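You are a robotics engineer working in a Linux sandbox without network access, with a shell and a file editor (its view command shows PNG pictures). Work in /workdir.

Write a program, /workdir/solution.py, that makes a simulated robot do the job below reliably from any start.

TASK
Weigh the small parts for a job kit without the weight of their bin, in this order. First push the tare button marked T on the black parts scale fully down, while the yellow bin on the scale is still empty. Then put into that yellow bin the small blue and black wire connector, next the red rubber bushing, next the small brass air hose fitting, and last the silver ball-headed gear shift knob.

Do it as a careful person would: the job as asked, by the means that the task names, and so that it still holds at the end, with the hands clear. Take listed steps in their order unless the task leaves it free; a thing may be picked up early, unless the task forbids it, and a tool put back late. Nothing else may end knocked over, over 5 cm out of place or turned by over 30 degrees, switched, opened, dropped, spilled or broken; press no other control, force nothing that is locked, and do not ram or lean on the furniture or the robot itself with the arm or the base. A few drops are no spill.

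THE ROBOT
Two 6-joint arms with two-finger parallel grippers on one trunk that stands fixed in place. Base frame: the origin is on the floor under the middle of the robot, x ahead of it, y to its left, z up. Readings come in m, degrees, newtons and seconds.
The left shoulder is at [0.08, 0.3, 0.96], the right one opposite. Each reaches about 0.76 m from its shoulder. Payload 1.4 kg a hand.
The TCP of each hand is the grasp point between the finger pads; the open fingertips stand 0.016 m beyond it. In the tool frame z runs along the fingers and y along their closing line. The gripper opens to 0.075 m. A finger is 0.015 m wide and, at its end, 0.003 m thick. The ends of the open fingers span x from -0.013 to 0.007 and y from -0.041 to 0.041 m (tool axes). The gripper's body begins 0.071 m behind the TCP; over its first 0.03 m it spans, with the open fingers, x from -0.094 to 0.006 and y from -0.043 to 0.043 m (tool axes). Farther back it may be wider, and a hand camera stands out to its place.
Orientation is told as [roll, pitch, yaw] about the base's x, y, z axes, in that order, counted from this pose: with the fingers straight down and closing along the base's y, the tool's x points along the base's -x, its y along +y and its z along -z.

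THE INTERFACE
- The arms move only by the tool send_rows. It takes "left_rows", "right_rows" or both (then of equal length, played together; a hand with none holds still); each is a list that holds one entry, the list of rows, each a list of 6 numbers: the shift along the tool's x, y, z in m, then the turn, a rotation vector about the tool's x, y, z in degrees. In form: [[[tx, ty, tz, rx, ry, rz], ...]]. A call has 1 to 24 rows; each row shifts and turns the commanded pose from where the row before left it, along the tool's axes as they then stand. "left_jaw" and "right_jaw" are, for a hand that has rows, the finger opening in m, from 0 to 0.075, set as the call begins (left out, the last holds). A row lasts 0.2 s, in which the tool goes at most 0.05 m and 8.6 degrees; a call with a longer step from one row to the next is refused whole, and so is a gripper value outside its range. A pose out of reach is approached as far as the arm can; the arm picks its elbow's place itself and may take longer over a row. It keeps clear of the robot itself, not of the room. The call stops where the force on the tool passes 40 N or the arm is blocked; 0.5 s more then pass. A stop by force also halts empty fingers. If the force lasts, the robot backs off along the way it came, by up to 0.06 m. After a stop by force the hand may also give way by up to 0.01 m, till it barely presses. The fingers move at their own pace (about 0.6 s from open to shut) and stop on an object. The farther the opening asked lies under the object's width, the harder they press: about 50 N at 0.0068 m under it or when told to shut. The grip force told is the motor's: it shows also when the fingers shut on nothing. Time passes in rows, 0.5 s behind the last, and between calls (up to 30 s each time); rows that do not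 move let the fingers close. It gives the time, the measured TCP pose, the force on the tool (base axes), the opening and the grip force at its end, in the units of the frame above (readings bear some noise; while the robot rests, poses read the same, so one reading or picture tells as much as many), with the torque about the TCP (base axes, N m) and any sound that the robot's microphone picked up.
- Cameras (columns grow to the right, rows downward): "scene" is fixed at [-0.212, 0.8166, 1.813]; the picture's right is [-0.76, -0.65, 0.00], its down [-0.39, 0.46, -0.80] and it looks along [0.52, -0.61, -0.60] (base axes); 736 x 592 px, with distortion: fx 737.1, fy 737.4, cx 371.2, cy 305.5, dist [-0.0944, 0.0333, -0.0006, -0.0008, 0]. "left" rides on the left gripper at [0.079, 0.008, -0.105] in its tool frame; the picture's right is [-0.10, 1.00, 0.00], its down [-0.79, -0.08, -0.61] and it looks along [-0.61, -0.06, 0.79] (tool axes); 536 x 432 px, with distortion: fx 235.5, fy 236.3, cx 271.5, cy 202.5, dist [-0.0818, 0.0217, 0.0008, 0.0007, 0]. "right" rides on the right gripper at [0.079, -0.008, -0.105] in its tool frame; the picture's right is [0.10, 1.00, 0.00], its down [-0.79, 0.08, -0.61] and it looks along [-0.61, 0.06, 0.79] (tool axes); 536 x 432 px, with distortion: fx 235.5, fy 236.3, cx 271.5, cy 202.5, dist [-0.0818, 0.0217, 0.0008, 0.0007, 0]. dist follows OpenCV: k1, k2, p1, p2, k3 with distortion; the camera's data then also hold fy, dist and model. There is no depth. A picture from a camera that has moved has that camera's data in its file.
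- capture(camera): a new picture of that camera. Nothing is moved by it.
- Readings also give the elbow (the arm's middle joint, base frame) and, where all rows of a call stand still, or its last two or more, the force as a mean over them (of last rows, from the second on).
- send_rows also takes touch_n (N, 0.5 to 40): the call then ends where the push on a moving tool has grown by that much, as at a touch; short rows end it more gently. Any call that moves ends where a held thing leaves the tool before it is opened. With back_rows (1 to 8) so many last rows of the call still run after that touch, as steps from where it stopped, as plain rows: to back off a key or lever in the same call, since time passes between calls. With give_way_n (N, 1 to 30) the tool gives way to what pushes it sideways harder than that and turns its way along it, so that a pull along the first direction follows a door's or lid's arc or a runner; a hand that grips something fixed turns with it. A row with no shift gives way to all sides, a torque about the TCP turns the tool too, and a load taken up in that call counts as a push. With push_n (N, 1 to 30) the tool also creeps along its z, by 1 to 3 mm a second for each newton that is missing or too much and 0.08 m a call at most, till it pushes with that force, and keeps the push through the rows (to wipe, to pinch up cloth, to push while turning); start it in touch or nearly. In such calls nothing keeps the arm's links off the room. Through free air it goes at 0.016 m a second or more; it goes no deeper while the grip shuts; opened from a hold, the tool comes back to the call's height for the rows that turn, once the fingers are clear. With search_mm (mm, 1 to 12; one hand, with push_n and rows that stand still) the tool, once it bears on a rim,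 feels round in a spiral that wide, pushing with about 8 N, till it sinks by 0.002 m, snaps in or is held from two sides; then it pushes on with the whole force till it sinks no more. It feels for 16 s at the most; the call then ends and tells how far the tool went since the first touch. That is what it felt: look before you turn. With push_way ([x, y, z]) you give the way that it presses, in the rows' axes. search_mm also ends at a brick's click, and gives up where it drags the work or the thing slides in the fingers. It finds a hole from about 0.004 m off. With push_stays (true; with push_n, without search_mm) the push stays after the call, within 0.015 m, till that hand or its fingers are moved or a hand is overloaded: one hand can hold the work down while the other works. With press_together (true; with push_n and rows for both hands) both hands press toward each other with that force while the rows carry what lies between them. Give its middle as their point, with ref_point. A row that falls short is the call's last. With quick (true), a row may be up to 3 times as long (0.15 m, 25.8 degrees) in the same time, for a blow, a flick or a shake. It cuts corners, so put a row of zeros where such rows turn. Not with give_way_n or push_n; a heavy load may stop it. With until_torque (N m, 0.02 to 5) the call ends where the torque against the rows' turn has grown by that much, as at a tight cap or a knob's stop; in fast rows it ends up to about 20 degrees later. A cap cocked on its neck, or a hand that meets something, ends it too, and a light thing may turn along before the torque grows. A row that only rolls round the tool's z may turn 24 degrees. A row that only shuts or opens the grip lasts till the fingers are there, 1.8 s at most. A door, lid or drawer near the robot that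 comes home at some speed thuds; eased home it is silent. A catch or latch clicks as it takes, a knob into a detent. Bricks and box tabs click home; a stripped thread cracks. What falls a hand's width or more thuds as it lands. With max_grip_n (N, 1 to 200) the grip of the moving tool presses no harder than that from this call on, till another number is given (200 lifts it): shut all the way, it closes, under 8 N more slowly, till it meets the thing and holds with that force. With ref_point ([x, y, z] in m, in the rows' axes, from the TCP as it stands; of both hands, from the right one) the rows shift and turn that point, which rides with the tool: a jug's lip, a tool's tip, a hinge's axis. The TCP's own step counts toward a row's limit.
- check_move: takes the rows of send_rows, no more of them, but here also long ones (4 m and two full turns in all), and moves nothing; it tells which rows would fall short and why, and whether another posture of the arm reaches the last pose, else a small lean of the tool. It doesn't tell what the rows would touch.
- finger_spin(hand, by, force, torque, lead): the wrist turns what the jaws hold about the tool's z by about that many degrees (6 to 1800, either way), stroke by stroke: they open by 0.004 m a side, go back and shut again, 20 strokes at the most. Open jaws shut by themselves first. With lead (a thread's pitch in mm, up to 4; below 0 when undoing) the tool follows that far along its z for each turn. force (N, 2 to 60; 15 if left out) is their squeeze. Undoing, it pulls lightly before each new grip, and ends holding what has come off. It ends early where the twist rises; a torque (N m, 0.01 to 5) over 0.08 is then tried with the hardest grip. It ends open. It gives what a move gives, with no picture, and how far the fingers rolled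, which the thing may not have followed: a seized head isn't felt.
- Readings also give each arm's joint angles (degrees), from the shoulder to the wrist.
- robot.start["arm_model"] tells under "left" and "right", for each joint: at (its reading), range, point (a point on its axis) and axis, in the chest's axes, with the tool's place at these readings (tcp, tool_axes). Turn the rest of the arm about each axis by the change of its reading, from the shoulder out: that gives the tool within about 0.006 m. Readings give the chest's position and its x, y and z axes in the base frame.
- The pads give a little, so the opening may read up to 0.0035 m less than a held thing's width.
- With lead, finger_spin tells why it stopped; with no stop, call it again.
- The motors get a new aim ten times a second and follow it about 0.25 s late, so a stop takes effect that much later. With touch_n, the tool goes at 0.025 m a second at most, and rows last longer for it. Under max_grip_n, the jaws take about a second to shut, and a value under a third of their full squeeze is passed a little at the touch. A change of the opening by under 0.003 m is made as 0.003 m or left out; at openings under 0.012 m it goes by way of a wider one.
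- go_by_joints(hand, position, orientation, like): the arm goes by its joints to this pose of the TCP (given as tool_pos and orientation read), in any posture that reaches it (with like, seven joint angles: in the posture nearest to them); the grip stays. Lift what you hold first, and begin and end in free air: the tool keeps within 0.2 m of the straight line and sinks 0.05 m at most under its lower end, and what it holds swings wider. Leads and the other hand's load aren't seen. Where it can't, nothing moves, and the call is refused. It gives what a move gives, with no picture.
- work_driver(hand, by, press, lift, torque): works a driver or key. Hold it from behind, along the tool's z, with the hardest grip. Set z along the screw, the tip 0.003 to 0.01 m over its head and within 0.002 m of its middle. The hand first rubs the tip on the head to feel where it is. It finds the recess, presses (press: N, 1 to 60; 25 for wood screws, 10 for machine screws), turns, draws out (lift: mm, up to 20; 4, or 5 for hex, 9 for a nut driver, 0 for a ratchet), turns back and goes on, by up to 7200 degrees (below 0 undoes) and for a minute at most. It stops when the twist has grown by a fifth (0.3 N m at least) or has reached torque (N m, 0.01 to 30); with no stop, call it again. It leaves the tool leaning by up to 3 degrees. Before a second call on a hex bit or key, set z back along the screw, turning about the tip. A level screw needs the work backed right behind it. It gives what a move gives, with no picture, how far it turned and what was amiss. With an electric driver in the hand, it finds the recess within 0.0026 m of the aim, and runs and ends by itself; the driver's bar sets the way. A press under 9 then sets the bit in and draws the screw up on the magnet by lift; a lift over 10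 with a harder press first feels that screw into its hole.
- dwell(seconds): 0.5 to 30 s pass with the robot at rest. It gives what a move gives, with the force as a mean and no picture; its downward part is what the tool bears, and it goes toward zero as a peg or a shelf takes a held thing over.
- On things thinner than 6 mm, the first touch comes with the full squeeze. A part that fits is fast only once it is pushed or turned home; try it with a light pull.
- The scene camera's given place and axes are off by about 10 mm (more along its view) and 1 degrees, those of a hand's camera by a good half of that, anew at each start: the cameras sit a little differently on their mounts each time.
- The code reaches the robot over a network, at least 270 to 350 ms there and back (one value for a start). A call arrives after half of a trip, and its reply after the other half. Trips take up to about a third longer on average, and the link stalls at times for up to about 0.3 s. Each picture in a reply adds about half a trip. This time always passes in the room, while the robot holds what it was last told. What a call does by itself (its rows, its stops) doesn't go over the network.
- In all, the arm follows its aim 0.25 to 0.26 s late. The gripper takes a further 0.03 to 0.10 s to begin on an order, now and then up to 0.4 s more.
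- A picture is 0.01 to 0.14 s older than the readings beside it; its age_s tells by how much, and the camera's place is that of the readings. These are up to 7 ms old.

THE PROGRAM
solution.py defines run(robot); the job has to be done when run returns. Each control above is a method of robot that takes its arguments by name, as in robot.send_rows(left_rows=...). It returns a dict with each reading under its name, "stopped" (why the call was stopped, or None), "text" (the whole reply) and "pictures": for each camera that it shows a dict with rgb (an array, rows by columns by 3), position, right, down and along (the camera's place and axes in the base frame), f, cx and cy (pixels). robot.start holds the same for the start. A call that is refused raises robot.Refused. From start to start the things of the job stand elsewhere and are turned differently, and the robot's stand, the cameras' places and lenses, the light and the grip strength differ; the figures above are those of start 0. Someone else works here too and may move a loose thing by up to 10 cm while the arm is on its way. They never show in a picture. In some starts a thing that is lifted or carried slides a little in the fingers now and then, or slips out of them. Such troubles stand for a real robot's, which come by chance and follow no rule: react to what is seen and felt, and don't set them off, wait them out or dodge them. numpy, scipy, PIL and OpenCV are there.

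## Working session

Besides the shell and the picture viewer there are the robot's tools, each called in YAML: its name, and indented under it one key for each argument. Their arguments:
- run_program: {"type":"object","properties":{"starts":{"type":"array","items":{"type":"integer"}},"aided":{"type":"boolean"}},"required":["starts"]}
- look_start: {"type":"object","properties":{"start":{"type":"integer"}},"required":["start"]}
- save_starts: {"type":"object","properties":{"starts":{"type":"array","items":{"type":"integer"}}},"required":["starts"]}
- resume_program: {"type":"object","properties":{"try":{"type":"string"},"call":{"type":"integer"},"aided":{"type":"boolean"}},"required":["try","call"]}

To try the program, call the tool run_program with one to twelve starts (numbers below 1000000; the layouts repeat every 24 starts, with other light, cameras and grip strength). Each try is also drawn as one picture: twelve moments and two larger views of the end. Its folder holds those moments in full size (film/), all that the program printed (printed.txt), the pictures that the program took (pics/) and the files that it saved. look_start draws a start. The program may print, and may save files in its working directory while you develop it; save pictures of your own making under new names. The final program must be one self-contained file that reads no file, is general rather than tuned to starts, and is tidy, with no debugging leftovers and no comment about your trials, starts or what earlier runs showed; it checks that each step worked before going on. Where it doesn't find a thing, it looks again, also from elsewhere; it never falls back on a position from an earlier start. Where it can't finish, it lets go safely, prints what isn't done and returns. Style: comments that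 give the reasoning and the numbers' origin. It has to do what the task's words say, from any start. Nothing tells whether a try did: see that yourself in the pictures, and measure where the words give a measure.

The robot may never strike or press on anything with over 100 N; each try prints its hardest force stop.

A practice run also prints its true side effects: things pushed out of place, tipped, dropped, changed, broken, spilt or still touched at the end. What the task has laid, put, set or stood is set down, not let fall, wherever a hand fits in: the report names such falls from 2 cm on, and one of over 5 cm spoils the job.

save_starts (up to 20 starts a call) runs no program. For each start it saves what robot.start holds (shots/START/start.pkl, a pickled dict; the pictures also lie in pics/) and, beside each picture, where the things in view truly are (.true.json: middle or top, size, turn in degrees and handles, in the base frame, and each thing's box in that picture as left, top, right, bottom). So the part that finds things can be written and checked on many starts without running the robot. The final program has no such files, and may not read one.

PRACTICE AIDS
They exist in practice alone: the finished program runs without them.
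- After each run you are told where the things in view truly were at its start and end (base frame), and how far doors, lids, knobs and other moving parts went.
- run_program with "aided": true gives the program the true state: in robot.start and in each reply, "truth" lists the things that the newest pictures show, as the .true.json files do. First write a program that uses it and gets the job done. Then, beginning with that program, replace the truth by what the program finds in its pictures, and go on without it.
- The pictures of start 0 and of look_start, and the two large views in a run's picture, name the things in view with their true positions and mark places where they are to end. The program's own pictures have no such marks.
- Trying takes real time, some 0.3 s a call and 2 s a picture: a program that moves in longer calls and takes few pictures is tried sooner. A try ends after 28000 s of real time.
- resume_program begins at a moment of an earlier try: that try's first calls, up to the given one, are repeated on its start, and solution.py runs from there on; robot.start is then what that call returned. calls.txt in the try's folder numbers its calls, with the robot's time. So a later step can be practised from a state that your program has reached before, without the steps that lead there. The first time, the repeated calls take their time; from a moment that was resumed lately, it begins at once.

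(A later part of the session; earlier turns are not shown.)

```bash
cd /workdir; ls; wc -l src/*.py; cat dev/sum.sh
```

```text
dev
pics
runs
shots
solution.py
src
start0
tab.py
   20 src/00_head.py
  153 src/10_geometry.py
  175 src/20_arm_model.py
  236 src/30_bin.py
   96 src/40_parts.py
  311 src/50_vision.py
  309 src/60_planning.py
  191 src/70_hand.py
  388 src/80_job.py
 1879 total
#!/bin/bash
cd /workdir; for d in runs/$1_*; do echo "== $d $(grep -h "NEAR\|!!\|FAILED\|nobin\|Trace" $d/out.txt | grep -v "grip .* nobin" | cut -c1-70 | uniq | tr -s ' \n' ' ' | cut -c1-400) presses $(grep -c pressed $d/out.txt) falls $(grep 'set down' $d/out.txt | awk '{print $NF}' | tr '\n' ' ') $(tail -1 $d/out.txt)"; cat $d/printed.txt; done
```

```bash
cd /workdir; cat src/00_head.py src/10_geometry.py src/20_arm_model.py src/30_bin.py
```

```text
"""Tare the parts scale, then put four small parts into its yellow bin, in order.

The arms are soft and their readings are off by degrees, so nothing is done by
dead reckoning: the bin serves as a landmark for both hand cameras, each part is
matched with a simple model of its shape, and grasps and releases are searched
against a height map so that the hand sets each part down low inside the bin.
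Lengths are in metres and in the base frame unless said otherwise.
"""
from collections import namedtuple
from contextlib import suppress
from dataclasses import dataclass
from functools import cached_property, partial
from itertools import chain, product

import cv2
import numpy as np
from scipy import ndimage
from scipy.optimize import least_squares, minimize
from scipy.spatial import ConvexHull
from scipy.spatial.transform import Rotation

# ------------------------------------------------------------------ geometry

# Tool axes with the fingers straight down, from which orientations are told.
FINGERS_DOWN = np.diag([-1.0, 1.0, -1.0])
UP = np.array([0.0, 0.0, 1.0])


def turn(vector):
    """Rotation matrix of a rotation vector in radians."""
    return cv2.Rodrigues(np.asarray(vector, float))[0]


def turn_vector(matrix):
    return Rotation.from_matrix(matrix).as_rotvec()


def pose(rotation, position):
    result = np.eye(4)
    result[:3, :3], result[:3, 3] = rotation, position
    return result


def flat_pose(x, y, z, yaw):
    return pose(turn([0, 0, yaw]), [x, y, z])


def shifted(frame, shift):
    return pose(frame[:3, :3], frame[:3, 3] + shift)


def nudged(frame, twist):
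    """A frame shifted by twist[:3] and turned in place by twist[3:]."""
    return pose(turn(twist[3:]) @ frame[:3, :3], frame[:3, 3] + twist[:3])


def twist_between(start, end):
    return np.r_[end[:3, 3] - start[:3, 3],
                 turn_vector(end[:3, :3] @ start[:3, :3].T)]


def out_of(frame, points):
    """Points given in a frame, expressed in that frame's parent."""
    return np.asarray(points, float) @ frame[:3, :3].T + frame[:3, 3]


def into(frame, points):
    return (np.asarray(points, float) - frame[:3, 3]) @ frame[:3, :3]


def unit(vectors):
    return vectors / (np.linalg.norm(vectors, axis=-1, keepdims=True) + 1e-12)


def grid(*axes):
    return np.stack(np.meshgrid(*axes, indexing="ij"), -1).reshape(-1, len(axes))


def hand_axes(heading, tilt, roll):
    """Tool axes, from degrees: the fingers lean by tilt from straight down
    toward the compass heading, and the hand is rolled about them."""
    heading, tilt, roll = np.radians([heading, tilt, roll])
    return (turn([0, 0, heading]) @ turn([0, -tilt, 0]) @ FINGERS_DOWN
            @ turn([0, 0, roll]))


class Picture:
    """A picture with its lens; frame is the camera's pose."""

    def __init__(self, data):
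        self.rgb = np.ascontiguousarray(data["rgb"], dtype=np.uint8)
        self.size = np.array(self.rgb.shape[1::-1])
        self.focal = np.array([data["f"], data.get("fy", data["f"])])
        self.centre = np.array([data["cx"], data["cy"]])
        self.dist = np.array(data.get("dist", np.zeros(5)), float)
        axes = np.c_[data["right"], data["down"], data["along"]]
        self.frame = pose(Rotation.from_matrix(axes).as_matrix(), data["position"])
        self.hidden = np.zeros(self.rgb.shape[:2], np.uint8)  # by the hand
        self.lacks_bin = False  # whether it should show the bin but does not

    def pixels(self, local):
        """Pixels of points given in the camera's own frame."""
        flat = local[..., :2] / np.maximum(local[..., 2:], 1e-3)
        x, y = np.moveaxis(np.clip(flat, -3, 3), -1, 0)
        k1, k2, p1, p2, k3 = self.dist
        r2 = x * x + y * y
        radial = 1 + r2 * (k1 + r2 * (k2 + r2 * k3))
        bent = np.stack([x * radial + 2 * p1 * x * y + p2 * (r2 + 2 * x * x),
                         y * radial + 2 * p2 * x * y + p1 * (r2 + 2 * y * y)], -1)
        return bent * self.focal + self.centre

    def project(self, points):
        return self.pixels(into(self.frame, points))

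    def rays(self, pixels):
        lens = np.array([[self.focal[0], 0, self.centre[0]],
                         [0, self.focal[1], self.centre[1]], [0, 0, 1]])
        flat = cv2.undistortPoints(np.asarray(pixels, float).reshape(-1, 1, 2),
                                   lens, self.dist)[:, 0]
        return unit(np.c_[flat, np.ones(len(flat))]) @ self.frame[:3, :3].T

    def on_level(self, pixels, height):
        """Where the pixels' rays meet a level plane."""
        rays, eye = self.rays(pixels), self.frame[:3, 3]
        return eye + rays * (height - eye[2]) / np.minimum(rays[:, 2:], -1e-3)

    def shows(self, pixels, border=2):
        inside = np.all((pixels > border) & (pixels < self.size - 1 - border), -1)
        return inside & (sample(self.hidden, pixels, order=0) == 0)


def white_balance(rgb):
    """The matrix that takes out a camera's colour cast, found from the nearly grey
    pixels of a picture of the floor. Colours below are given for a light in which
    that grey lacks 3 % of blue."""
    pixels = rgb.reshape(-1, 3) + 1.0
    peak = pixels.max(1)
    grey = pixels[(pixels.min(1) > 0.7 * peak) & (peak > 30) & (peak < 240)]
    return np.diag([1, 1, 0.97] / np.median(grey / grey[:, 1:2], 0))


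def sample(image, pixels, order=1):
    return ndimage.map_coordinates(image, [pixels[..., 1], pixels[..., 0]],
                                   order=order, mode="nearest")


def find_edges(image, pixels, normals, reach, outermost=False):
    """Offset and size of the steepest fall of an image along each normal. Where
    outermost is set, a fall does not count if the image rises again beyond it."""
    steps = np.arange(-reach - 1, reach + 1.01, 0.25)
    profile = sample(image, pixels[:, None] + steps[:, None] * normals[:, None])
    profile = np.where(np.reshape(outermost, (-1, 1)),
                       np.maximum.accumulate(profile[:, ::-1], 1)[:, ::-1], profile)
    fall = ndimage.gaussian_filter1d(profile[:, :-8] - profile[:, 8:], 2, axis=1)
    best = fall.argmax(1)
    inner = (best > 0) & (best < fall.shape[1] - 1)
    return steps[4:-4][best], fall.max(1) * inner


def slopes(function, values, step=1e-5):
    """A function's value and its Jacobian (last axis) by finite differences."""
    here = function(values)
    return here, np.stack([(function(values + step * axis) - here) / step
                           for axis in np.eye(len(values))], -1)


def climb(function, start, steps):
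    """A local maximum, as (value, place)."""
    fit = minimize(lambda trial: -function(start + trial * steps), np.zeros(len(steps)),
                   method="Nelder-Mead", options={
                       "initial_simplex": np.eye(len(steps) + 1, len(steps), -1),
                       "xatol": 0.1, "fatol": 0.003})
    return -fit.fun, start + fit.x * steps

# ------------------------------------------------------------ the arm's build

class Chain:
    """Closed-form kinematics, with lengths and ranges from the arm model.

    A vertical axis turns a plane that holds three parallel joints; the last two
    axes meet in one point of that plane, the wrist.
    """

    def __init__(self, start, side):
        model, real = start["arm_model"][side], [0, 1, 3, 4, 5, 6]
        chest = np.array(start["chest position"])
        points = np.array(model["point"])[real] + chest
        axes = unit(np.array(model["axis"])[real])
        tool = pose(np.array(model["tool_axes"]).T, np.array(model["tcp"]) + chest)
        wrist = points[5] + axes[5] * ((points[4] - points[5]) @ axes[5])
        self.root = np.r_[points[0][:2], points[1][2]]
        self.lengths = np.linalg.norm(
            np.diff([self.root, *points[1:4], wrist], axis=0), axis=1)
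        self.wrist = into(tool, wrist)
        angles, _, own_axes = self.solve(tool[:3, :3], tool[:3, 3])
        sense = np.sign((own_axes * axes).sum(1))[:, None]
        room = np.array(model["range"])[real] - np.array(model["at"])[real, None]
        self.limits = np.sort(angles[:, None] + sense * room, axis=1)
        # A nearly straight elbow gains no reach and moves in jerks.
        self.limits[2, 0] = 14

    def solve(self, rotation, position):
        """Joint angles (degrees), points and axes for one or many tool poses."""
        offset, upper, fore, link = self.lengths
        wrist = position + rotation @ self.wrist
        outward = unit((wrist - self.root) * [1, 1, 0])
        across = np.cross(UP, outward)
        shoulder = self.root + offset * outward
        fingers = np.broadcast_to(rotation[..., 2], wrist.shape)
        aside = (fingers * across).sum(-1)
        link_way = unit(fingers - aside[..., None] * across)
        knuckle = wrist - link * link_way

        def lean(way):
            return np.arctan2((way * outward).sum(-1), way[..., 2])

        span = np.linalg.norm(knuckle - shoulder, axis=-1)
        bend = np.arccos(np.clip((span ** 2 - upper ** 2 - fore ** 2)
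                                 / (2 * upper * fore), -1, 1))
        raised = lean(knuckle - shoulder) - np.arctan2(
            fore * np.sin(bend), upper + fore * np.cos(bend))
        elbow = shoulder + upper * (np.sin(raised)[..., None] * outward
                                    + np.cos(raised)[..., None] * UP)
        pitch = (lean(link_way) - raised - bend + np.pi) % (2 * np.pi) - np.pi
        hinge = np.cross(across, link_way)
        roll = np.arctan2(-(rotation[..., 1] * hinge).sum(-1),
                          (rotation[..., 0] * hinge).sum(-1))
        angles = [np.arctan2(outward[..., 1], outward[..., 0]), raised, bend,
                  pitch, np.arcsin(aside), roll]
        return (np.degrees(np.stack(angles, -1)),
                np.stack([shoulder - offset * outward, shoulder, elbow, knuckle,
                          wrist, wrist], -2),
                np.stack([np.cross(outward, across), across, across, across,
                          -hinge, fingers], -2))

    def angles(self, tool):
        return self.solve(tool[:3, :3], tool[:3, 3])[0]

    def forward(self, angles):
        """The tool's pose at these joint angles."""
        swing, raised, bend, pitch, aside, roll = np.radians(angles)
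        leans = np.r_[np.pi / 2, np.cumsum([raised, bend, pitch])]
        wrist = [self.lengths @ np.sin(leans), 0, self.lengths @ np.cos(leans)]
        rotation = (turn([0, 0, swing]) @ turn([0, leans[-1], 0])
                    @ turn([-aside, 0, 0]) @ turn([0, 0, roll]))
        return pose(rotation, self.root + turn([0, 0, swing]) @ wrist - rotation @ self.wrist)

    def lifted(self, tool, height):
        """The pose raised by the shoulder alone. The bench is at shoulder height,
        so this goes almost straight up, and it never leaves the arm's reach."""
        angles, points, _ = self.solve(tool[:3, :3], tool[:3, 3])
        angles[1] -= np.degrees(height / np.linalg.norm((tool[:3, 3] - points[1])[:2]))
        return self.forward(angles)

    def room(self, rotation, position):
        """Degrees left to the nearest joint limit; below 0 is out of reach."""
        angles = self.solve(rotation, position)[0]
        return np.minimum(angles - self.limits[:, 0],
                          self.limits[:, 1] - angles).min(-1)


FULLY_OPEN = 0.075
FINGERTIP = np.array([0.0, 0.0, 0.016])
# Straight stretches of a finger's outline as the hand camera sees it, measured
# in its pictures: (x, distance from the pad, z) in tool axes at both ends, and
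# whether the free side lies away from (+1) or toward (-1) the other finger.
FINGER_EDGES = [((0.006, 0.0030, 0.013), (0.006, 0.0066, -0.007), 1),
                ((0.006, 0.0085, -0.015), (0.006, 0.0210, -0.045), 1),
                ((-0.013, 0.0, 0.006), (-0.040, 0.0016, -0.024), -1)]
# Cross sections of the wedge-shaped finger: z, least x, greatest x, thickness.
FINGER_SECTIONS = np.array([[-0.071, -0.080, 0.007, 0.024],
                            [-0.050, -0.064, 0.007, 0.023],
                            [-0.011, -0.028, 0.007, 0.007],
                            [0.010, -0.010, 0.007, 0.0035],
                            [0.016, -0.005, 0.004, 0.002]])


def finger_points(opening, sign, levels, across=2):
    """Points on both faces of one finger, in tool axes."""
    points = []
    for z in levels:
        low, high, thick = (np.interp(z, FINGER_SECTIONS[:, 0], column)
                            for column in FINGER_SECTIONS.T[1:])
        points.append(grid(np.linspace(low, high, across),
                           sign * (opening / 2 + np.array([0, thick])), [z]))
    return np.concatenate(points)


def hand_silhouette(picture, mount, opening):
    """Mask of the pixels that the hand covers in its own camera."""
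    mask = np.zeros_like(picture.hidden)
    pieces = [finger_points(opening, sign, FINGER_SECTIONS[k:k + 2, 0])
              for sign in (-1, 1) for k in range(len(FINGER_SECTIONS) - 1)]
    pieces.append(grid([-0.09, 0.007], [-0.05, 0.05], [-0.056, -0.2]))
    for piece in pieces:
        corners = picture.pixels(into(mount, piece)).round().astype(np.int32)
        cv2.fillConvexPoly(mask, cv2.convexHull(corners), 1)
    return cv2.dilate(mask, np.ones((5, 5), np.uint8))


def finger_outline(picture, mount, opening):
    """Points of FINGER_EDGES, their pixels and normals toward the free side."""
    points, normals = [], []
    for sign in (-1, 1):
        for first, last, free in FINGER_EDGES:
            line = (np.linspace(first, last, 12) + [0, opening / 2, 0]) * [1, sign, 1]
            along = np.gradient(picture.pixels(into(mount, line)), axis=0)
            normal = unit(along[:, ::-1] * [1, -1])
            points.append(line)
            normals.append(normal * np.sign(normal[:, :1]) * sign * free)
    points = np.concatenate(points)
    return points, picture.pixels(into(mount, points)), np.concatenate(normals)


def fit_mount(told, shots):
    """The camera's true pose in the tool frame, from (picture, opening) pairs
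    that show the dark fingers before something brighter. Also gives the share of
    the outline that was found."""
    darkness = [-picture.rgb.max(2).astype(np.float32) for picture, _ in shots]
    # The mount is off by about 6 mm, so three times that is searched.
    shifts = grid(*[np.arange(-0.018, 0.0181, 0.002)] * 3)
    score = 0
    for (picture, opening), dark in zip(shots, darkness):
        points, _, normals = finger_outline(picture, told, opening)
        pixels = picture.pixels(into(told, points - shifts[:, None]))
        step = sample(dark, pixels - 3 * normals) - sample(dark, pixels + 3 * normals)
        score = score + np.clip(step, -40, 40).mean(1)
    twist = np.r_[shifts[score.argmax()], 0, 0, 0]
    spread = np.array([0.006] * 3 + [0.007] * 3)
    for reach in (6, 3, 2):
        found = []
        for (picture, opening), dark in zip(shots, darkness):
            points, pixels, normals = finger_outline(picture, nudged(told, twist), opening)
            offset, fall = find_edges(dark, pixels, normals, reach)
            sure = fall > 15
            found.append((picture, points[sure], normals[sure],
                          (pixels + offset[:, None] * normals)[sure]))

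        def misses(trial, found=found):
            mount = nudged(told, trial)
            return np.concatenate(
                [((picture.pixels(into(mount, points)) - seen) * normals).sum(1)
                 for picture, points, normals, seen in found] + [0.4 * trial / spread])

        fit = least_squares(misses, twist, loss="cauchy", f_scale=reach / 4, x_scale=spread)
        twist = fit.x
    share = (np.abs(fit.fun[:-6]) < 1).sum() / (len(points) * len(shots))
    return nudged(told, twist), share

# ------------------------------------------------- the bin, used as a landmark

# The bin's frame lies in the middle of its underside, with +y toward the front,
# which is half as high as the other walls; the side walls slope down to it.
BIN_HALF_WIDTH, BIN_HALF_LENGTH, BIN_HEIGHT = 0.0525, 0.09, 0.075
BIN_WALL, BIN_FRONT_HEIGHT, BIN_SLOPE_START = 0.003, 0.0375, 0.054
BIN_CORNERS = np.array([
    [x, y, z] for x in (-BIN_HALF_WIDTH, BIN_HALF_WIDTH) for y, z in [
        (-BIN_HALF_LENGTH, 0), (BIN_HALF_LENGTH, 0), (BIN_HALF_LENGTH, BIN_FRONT_HEIGHT),
        (BIN_SLOPE_START, BIN_HEIGHT), (-BIN_HALF_LENGTH, BIN_HEIGHT)]])
# Heights of the bench and of the scale's plate. Each hand measures its own
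# height against the bin, so an error of a centimetre or two here cancels.
BENCH = 0.93
PLATE = BENCH + 0.018
# The scale's plate in the bin's frame, and the floor of the bin.
SCALE_X, SCALE_Y = (-0.128, 0.092), (-0.085, 0.085)
BIN_FLOOR = PLATE + BIN_WALL


def rim_height(y):
    return np.interp(y, [BIN_SLOPE_START, BIN_HALF_LENGTH], [BIN_HEIGHT, BIN_FRONT_HEIGHT])


def behind_bin(bin_frame, eyes, points, short=0.0):
    """Whether a wall of the bin stands between the eyes and the points; a wall
    within short of a point does not count."""
    eyes, points = into(bin_frame, eyes), into(bin_frame, points)
    points = points + short * unit(eyes - points)
    blocked = False
    half = [BIN_HALF_WIDTH, BIN_HALF_LENGTH]
    for axis, sign in product((0, 1), (-1, 1)):
        share = (sign * half[axis] - eyes[..., axis]) / ((points - eyes)[..., axis] + 1e-9)
        meet = eyes + share[..., None] * (points - eyes)
        blocked = blocked | ((share > 0) & (share < 1) & (abs(meet[..., 1 - axis]) < half[1 - axis])
                             & (meet[..., 2] < rim_height(meet[..., 1])))
    return blocked


def yellowness(rgb):
    """High on the bin; low on the mat, and on wood and paper, which hold blue."""
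    red, green, blue = np.moveaxis(rgb.astype(np.float32), -1, 0)
    return np.minimum(red, 1.2 * green) - blue


def yellow_mask(rgb):
    hue, saturation, value = cv2.split(cv2.cvtColor(rgb, cv2.COLOR_RGB2HSV))
    return (hue >= 18) & (hue <= 33) & (saturation > 160) & (value > 70)


def guess_bin(picture):
    """Rough poses of the bin, one for each broad yellow patch that fits its outline."""
    # The holes are the label on the front; opening by 11 pixels takes the cord out.
    mask = ndimage.binary_fill_holes(yellow_mask(picture.rgb)) & (picture.hidden == 0)
    mask = cv2.morphologyEx(mask.astype(np.uint8), cv2.MORPH_OPEN, np.ones((11, 11), np.uint8))
    _, _, stats, middles = cv2.connectedComponentsWithStats(mask)
    guesses = []
    for middle in middles[1:][stats[1:, cv2.CC_STAT_AREA] > 1000]:
        # A finger may cut the bin in two, so all the yellow nearby counts.
        patch = mask & cv2.circle(np.zeros_like(mask), middle.astype(int).tolist(), 100, 1, -1)

        def overlap(place, patch=patch):
            corners = picture.project(out_of(flat_pose(*place), BIN_CORNERS))
            painted = cv2.fillConvexPoly(np.zeros_like(mask), cv2.convexHull(
                (corners * 16).astype(np.int32)), 1, shift=4) & (picture.hidden == 0)
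            return np.count_nonzero(painted & patch) / np.count_nonzero(painted | patch)

        # The height is left free, since the hand's own tilt is not yet known.
        x, y, _ = picture.on_level(middle, PLATE + BIN_HEIGHT / 2)[0]
        value, place = max((climb(overlap, np.array([x, y, PLATE, yaw]), [0.015] * 3 + [0.2])
                            for yaw in np.radians(np.arange(0, 360, 30))), key=lambda fit: fit[0])
        if value > 0.7 and abs(place[2] - PLATE) < 0.06:
            guesses.append(flat_pose(*place[:2], PLATE, place[3]))
    return guesses


def bin_outline(picture, bin_frame):
    """Points along the bin's outline, their pixels and outward normals."""
    corners = out_of(bin_frame, BIN_CORNERS)
    local = into(picture.frame, corners)
    # The hull is taken as seen toward the bin, which holds even if a corner
    # lies beside the lens.
    toward = unit(local.mean(0))
    sideways = unit(np.cross([0, 1, 0], toward))
    flat = local @ np.c_[sideways, np.cross(toward, sideways)] / np.maximum(
        local @ toward, 1e-3)[:, None]
    order = ConvexHull(flat).vertices
    points, ways = [], []
    for ends in np.c_[order, np.roll(order, -1)]:
        # No edge joins the tops of the two slopes; the bin is open there.
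        if np.all(BIN_CORNERS[ends, 1] == BIN_SLOPE_START):
            continue
        first, last = corners[ends]
        count = int(np.linalg.norm(last - first) / 0.004)
        points += list(np.linspace(first, last, count + 1)[1:-1])
        ways += [unit(last - first)] * (count - 1)
    points = np.array(points)
    pixels = picture.project(points)
    along = picture.project(points + 1e-4 * np.array(ways)) - pixels
    return points, pixels, unit(along[:, ::-1] * [1, -1])


class PoseFilter:
    """Kalman filter for the gap between a hand's read and true pose.

    "True" means relative to the bin as first located, which is all the job needs.
    The gap is modelled by its causes, so that what is learnt in one posture
    carries over to the next; every picture that shows the bin corrects it.
    """

    # Spreads before the first picture, in the order of the state.
    SPREAD = np.r_[
        np.radians([0.15, 0.15, 0.15, 0.25, 0.25, 0.3]),  # play in each joint
        np.radians([0.8, 0.8, 0.8, 1.5, 1.5, 1.5]),  # zero of each joint
        np.radians([1.5, 1.5, 3.0]),  # sag of the lifting joints per metre of lever
        [0.003] * 3, np.radians([2.0] * 3),  # seat of the hand on the wrist
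        [0.015, 0.015, 0.006], np.radians([0.3, 0.3, 2.0]),  # pose of the bin
        0.5]  # pixels by which blur widens a bright outline
    PLAY, BIN_SLIDE = slice(0, 6), [21, 22, 26]

    def __init__(self, chain, bin_frame):
        self.chain, self.bin_frame = chain, bin_frame
        self.state = np.zeros(len(self.SPREAD))
        self.covariance = np.diag(self.SPREAD ** 2)

    def effects(self, read):
        """The twist of the tool that each entry of the state causes, for one
        read pose or a stack of them."""
        rotation, tcp = read[..., :3, :3], read[..., None, :3, 3]
        _, points, axes = self.chain.solve(rotation, tcp[..., 0, :])
        levers = np.linalg.norm((points[..., 4:5, :] - points)[..., :2], axis=-1, keepdims=True)
        tool_axes, base_axes = rotation.swapaxes(-1, -2), np.eye(3) + 0 * rotation

        def about(ways, centre):
            return np.concatenate([np.cross(ways, tcp - centre), ways], -1)

        def along(ways):
            return np.concatenate([ways, 0 * ways], -1)

        joints = about(axes, points)
        return np.concatenate(
            [joints, joints, (joints * levers)[..., 1:4, :],
             along(tool_axes), about(tool_axes, tcp),
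             along(base_axes), about(base_axes, self.bin_frame[:3, 3]),
             0 * joints[..., :1, :]], -2).swapaxes(-1, -2)

    def true(self, read):
        return nudged(read, self.effects(read) @ self.state)

    def to_read(self, true):
        """The reading at which the hand truly has this pose."""
        read = true
        for _ in range(3):
            read = nudged(true, -self.effects(read) @ self.state)
        return read

    def doubt_bin(self):
        """Allow for the bin having been nudged on the scale."""
        self.covariance[self.BIN_SLIDE, self.BIN_SLIDE] += np.array([0.002, 0.002, 0.015]) ** 2

    def correct(self, picture, read, mount):
        """Fit the bin's outline and give the picture its true camera pose.
        Tells how many points of the outline agree."""
        # The play is taken up anew by every move.
        self.state[self.PLAY] = self.covariance[self.PLAY] = self.covariance[:, self.PLAY] = 0
        self.covariance[self.PLAY, self.PLAY] = np.diag(self.SPREAD[self.PLAY] ** 2)
        # Only seven mixtures of the state show: the twist and the widening.
        shown = np.r_[self.effects(read), np.eye(len(self.state))[-1:]]
        expected, doubt = shown @ self.state, shown @ self.covariance @ shown.T
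        fit = self.fit_outline(picture, lambda twist: nudged(read, twist) @ mount,
                               expected, doubt)
        agreeing = 0
        if fit is not None:
            found, left_doubt, agreeing = fit
            gain = self.covariance @ shown.T @ np.linalg.inv(doubt)
            self.state += gain @ (found - expected)
            self.covariance += gain @ (left_doubt - doubt) @ gain.T
        picture.frame = self.true(read) @ mount
        # From right over the bin, too little of its outline may show to tell.
        in_view = picture.shows(bin_outline(picture, self.bin_frame)[1], 4)
        picture.lacks_bin = fit is None and in_view.sum() > 40
        return agreeing

    def fit_outline(self, picture, camera_at, expected, doubt):
        yellow = yellowness(picture.rgb)
        mask = cv2.GaussianBlur(yellow_mask(picture.rgb).astype(np.float32), (0, 0), 1.0)
        found, weight = expected.copy(), np.linalg.inv(doubt)
        # The clean mask guides the wide search; the plain colour has the finer edge.
        for image, least, reach in ([(mask, 0.3, reach) for reach in (40, 25, 15, 8, 5)]
                                    + [(yellow, 15, 3), (yellow, 15, 2)]):
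            picture.frame = camera_at(found[:6])
            points, pixels, normals = bin_outline(picture, self.bin_frame)
            # The label on the front has edges of its own, just inside the bin's.
            on_front = into(self.bin_frame, points)[:, 1] > BIN_SLOPE_START
            offset, fall = find_edges(image, pixels, normals, reach, on_front)
            seen = pixels + offset[:, None] * normals
            in_view = picture.shows(pixels, 4)
            sure = (in_view & (fall > least) & picture.shows(seen + 2 * normals)
                    & (sample(mask, seen - 3 * normals) > 0.5))
            if sure.sum() < 15:
                return None
            points, normals, seen = points[sure], normals[sure], seen[sure]

            def misses(trial, points=points, normals=normals, seen=seen):
                pixels = picture.pixels(into(camera_at(trial[:6]), points))
                return ((pixels - seen) * normals).sum(1) + trial[6]

            for _ in range(3):
                miss, slope = slopes(misses, found)
                # Neighbours along an edge err alike, so each counts as good to
                # half the reach only; far outliers count hardly at all.
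                trust = 1 / (1 + (3 * miss / reach) ** 2) / (reach / 2) ** 2
                information = weight + slope.T @ (trust[:, None] * slope)
                found -= np.linalg.solve(
                    information, slope.T @ (trust * miss) + weight @ (found - expected))
        agreeing = (np.abs(misses(found)) < 1).sum()
        if agreeing < max(15, 0.55 * in_view.sum()):
            return None
        return found, np.linalg.inv(information), agreeing


def locate_bin(shots):
    """The bin's frame that agrees best with all (hand, picture, read) shots, or None."""
    best, most = None, 0
    for guess in [guess for _, picture, _ in shots for guess in guess_bin(picture)]:
        # Each round moves the bin to where the hands' filters would have it.
        for _ in range(6):
            slide, agreeing = np.zeros(6), 0
            for hand, picture, read in shots:
                trial = PoseFilter(hand.chain, guess)
                agreeing += trial.correct(picture, read, hand.mount)
                slide[[0, 1, 5]] += trial.state[trial.BIN_SLIDE] / len(shots)
            guess = nudged(guess, -slide)
        if agreeing > most:
            best, most = guess, agreeing
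    return best
```

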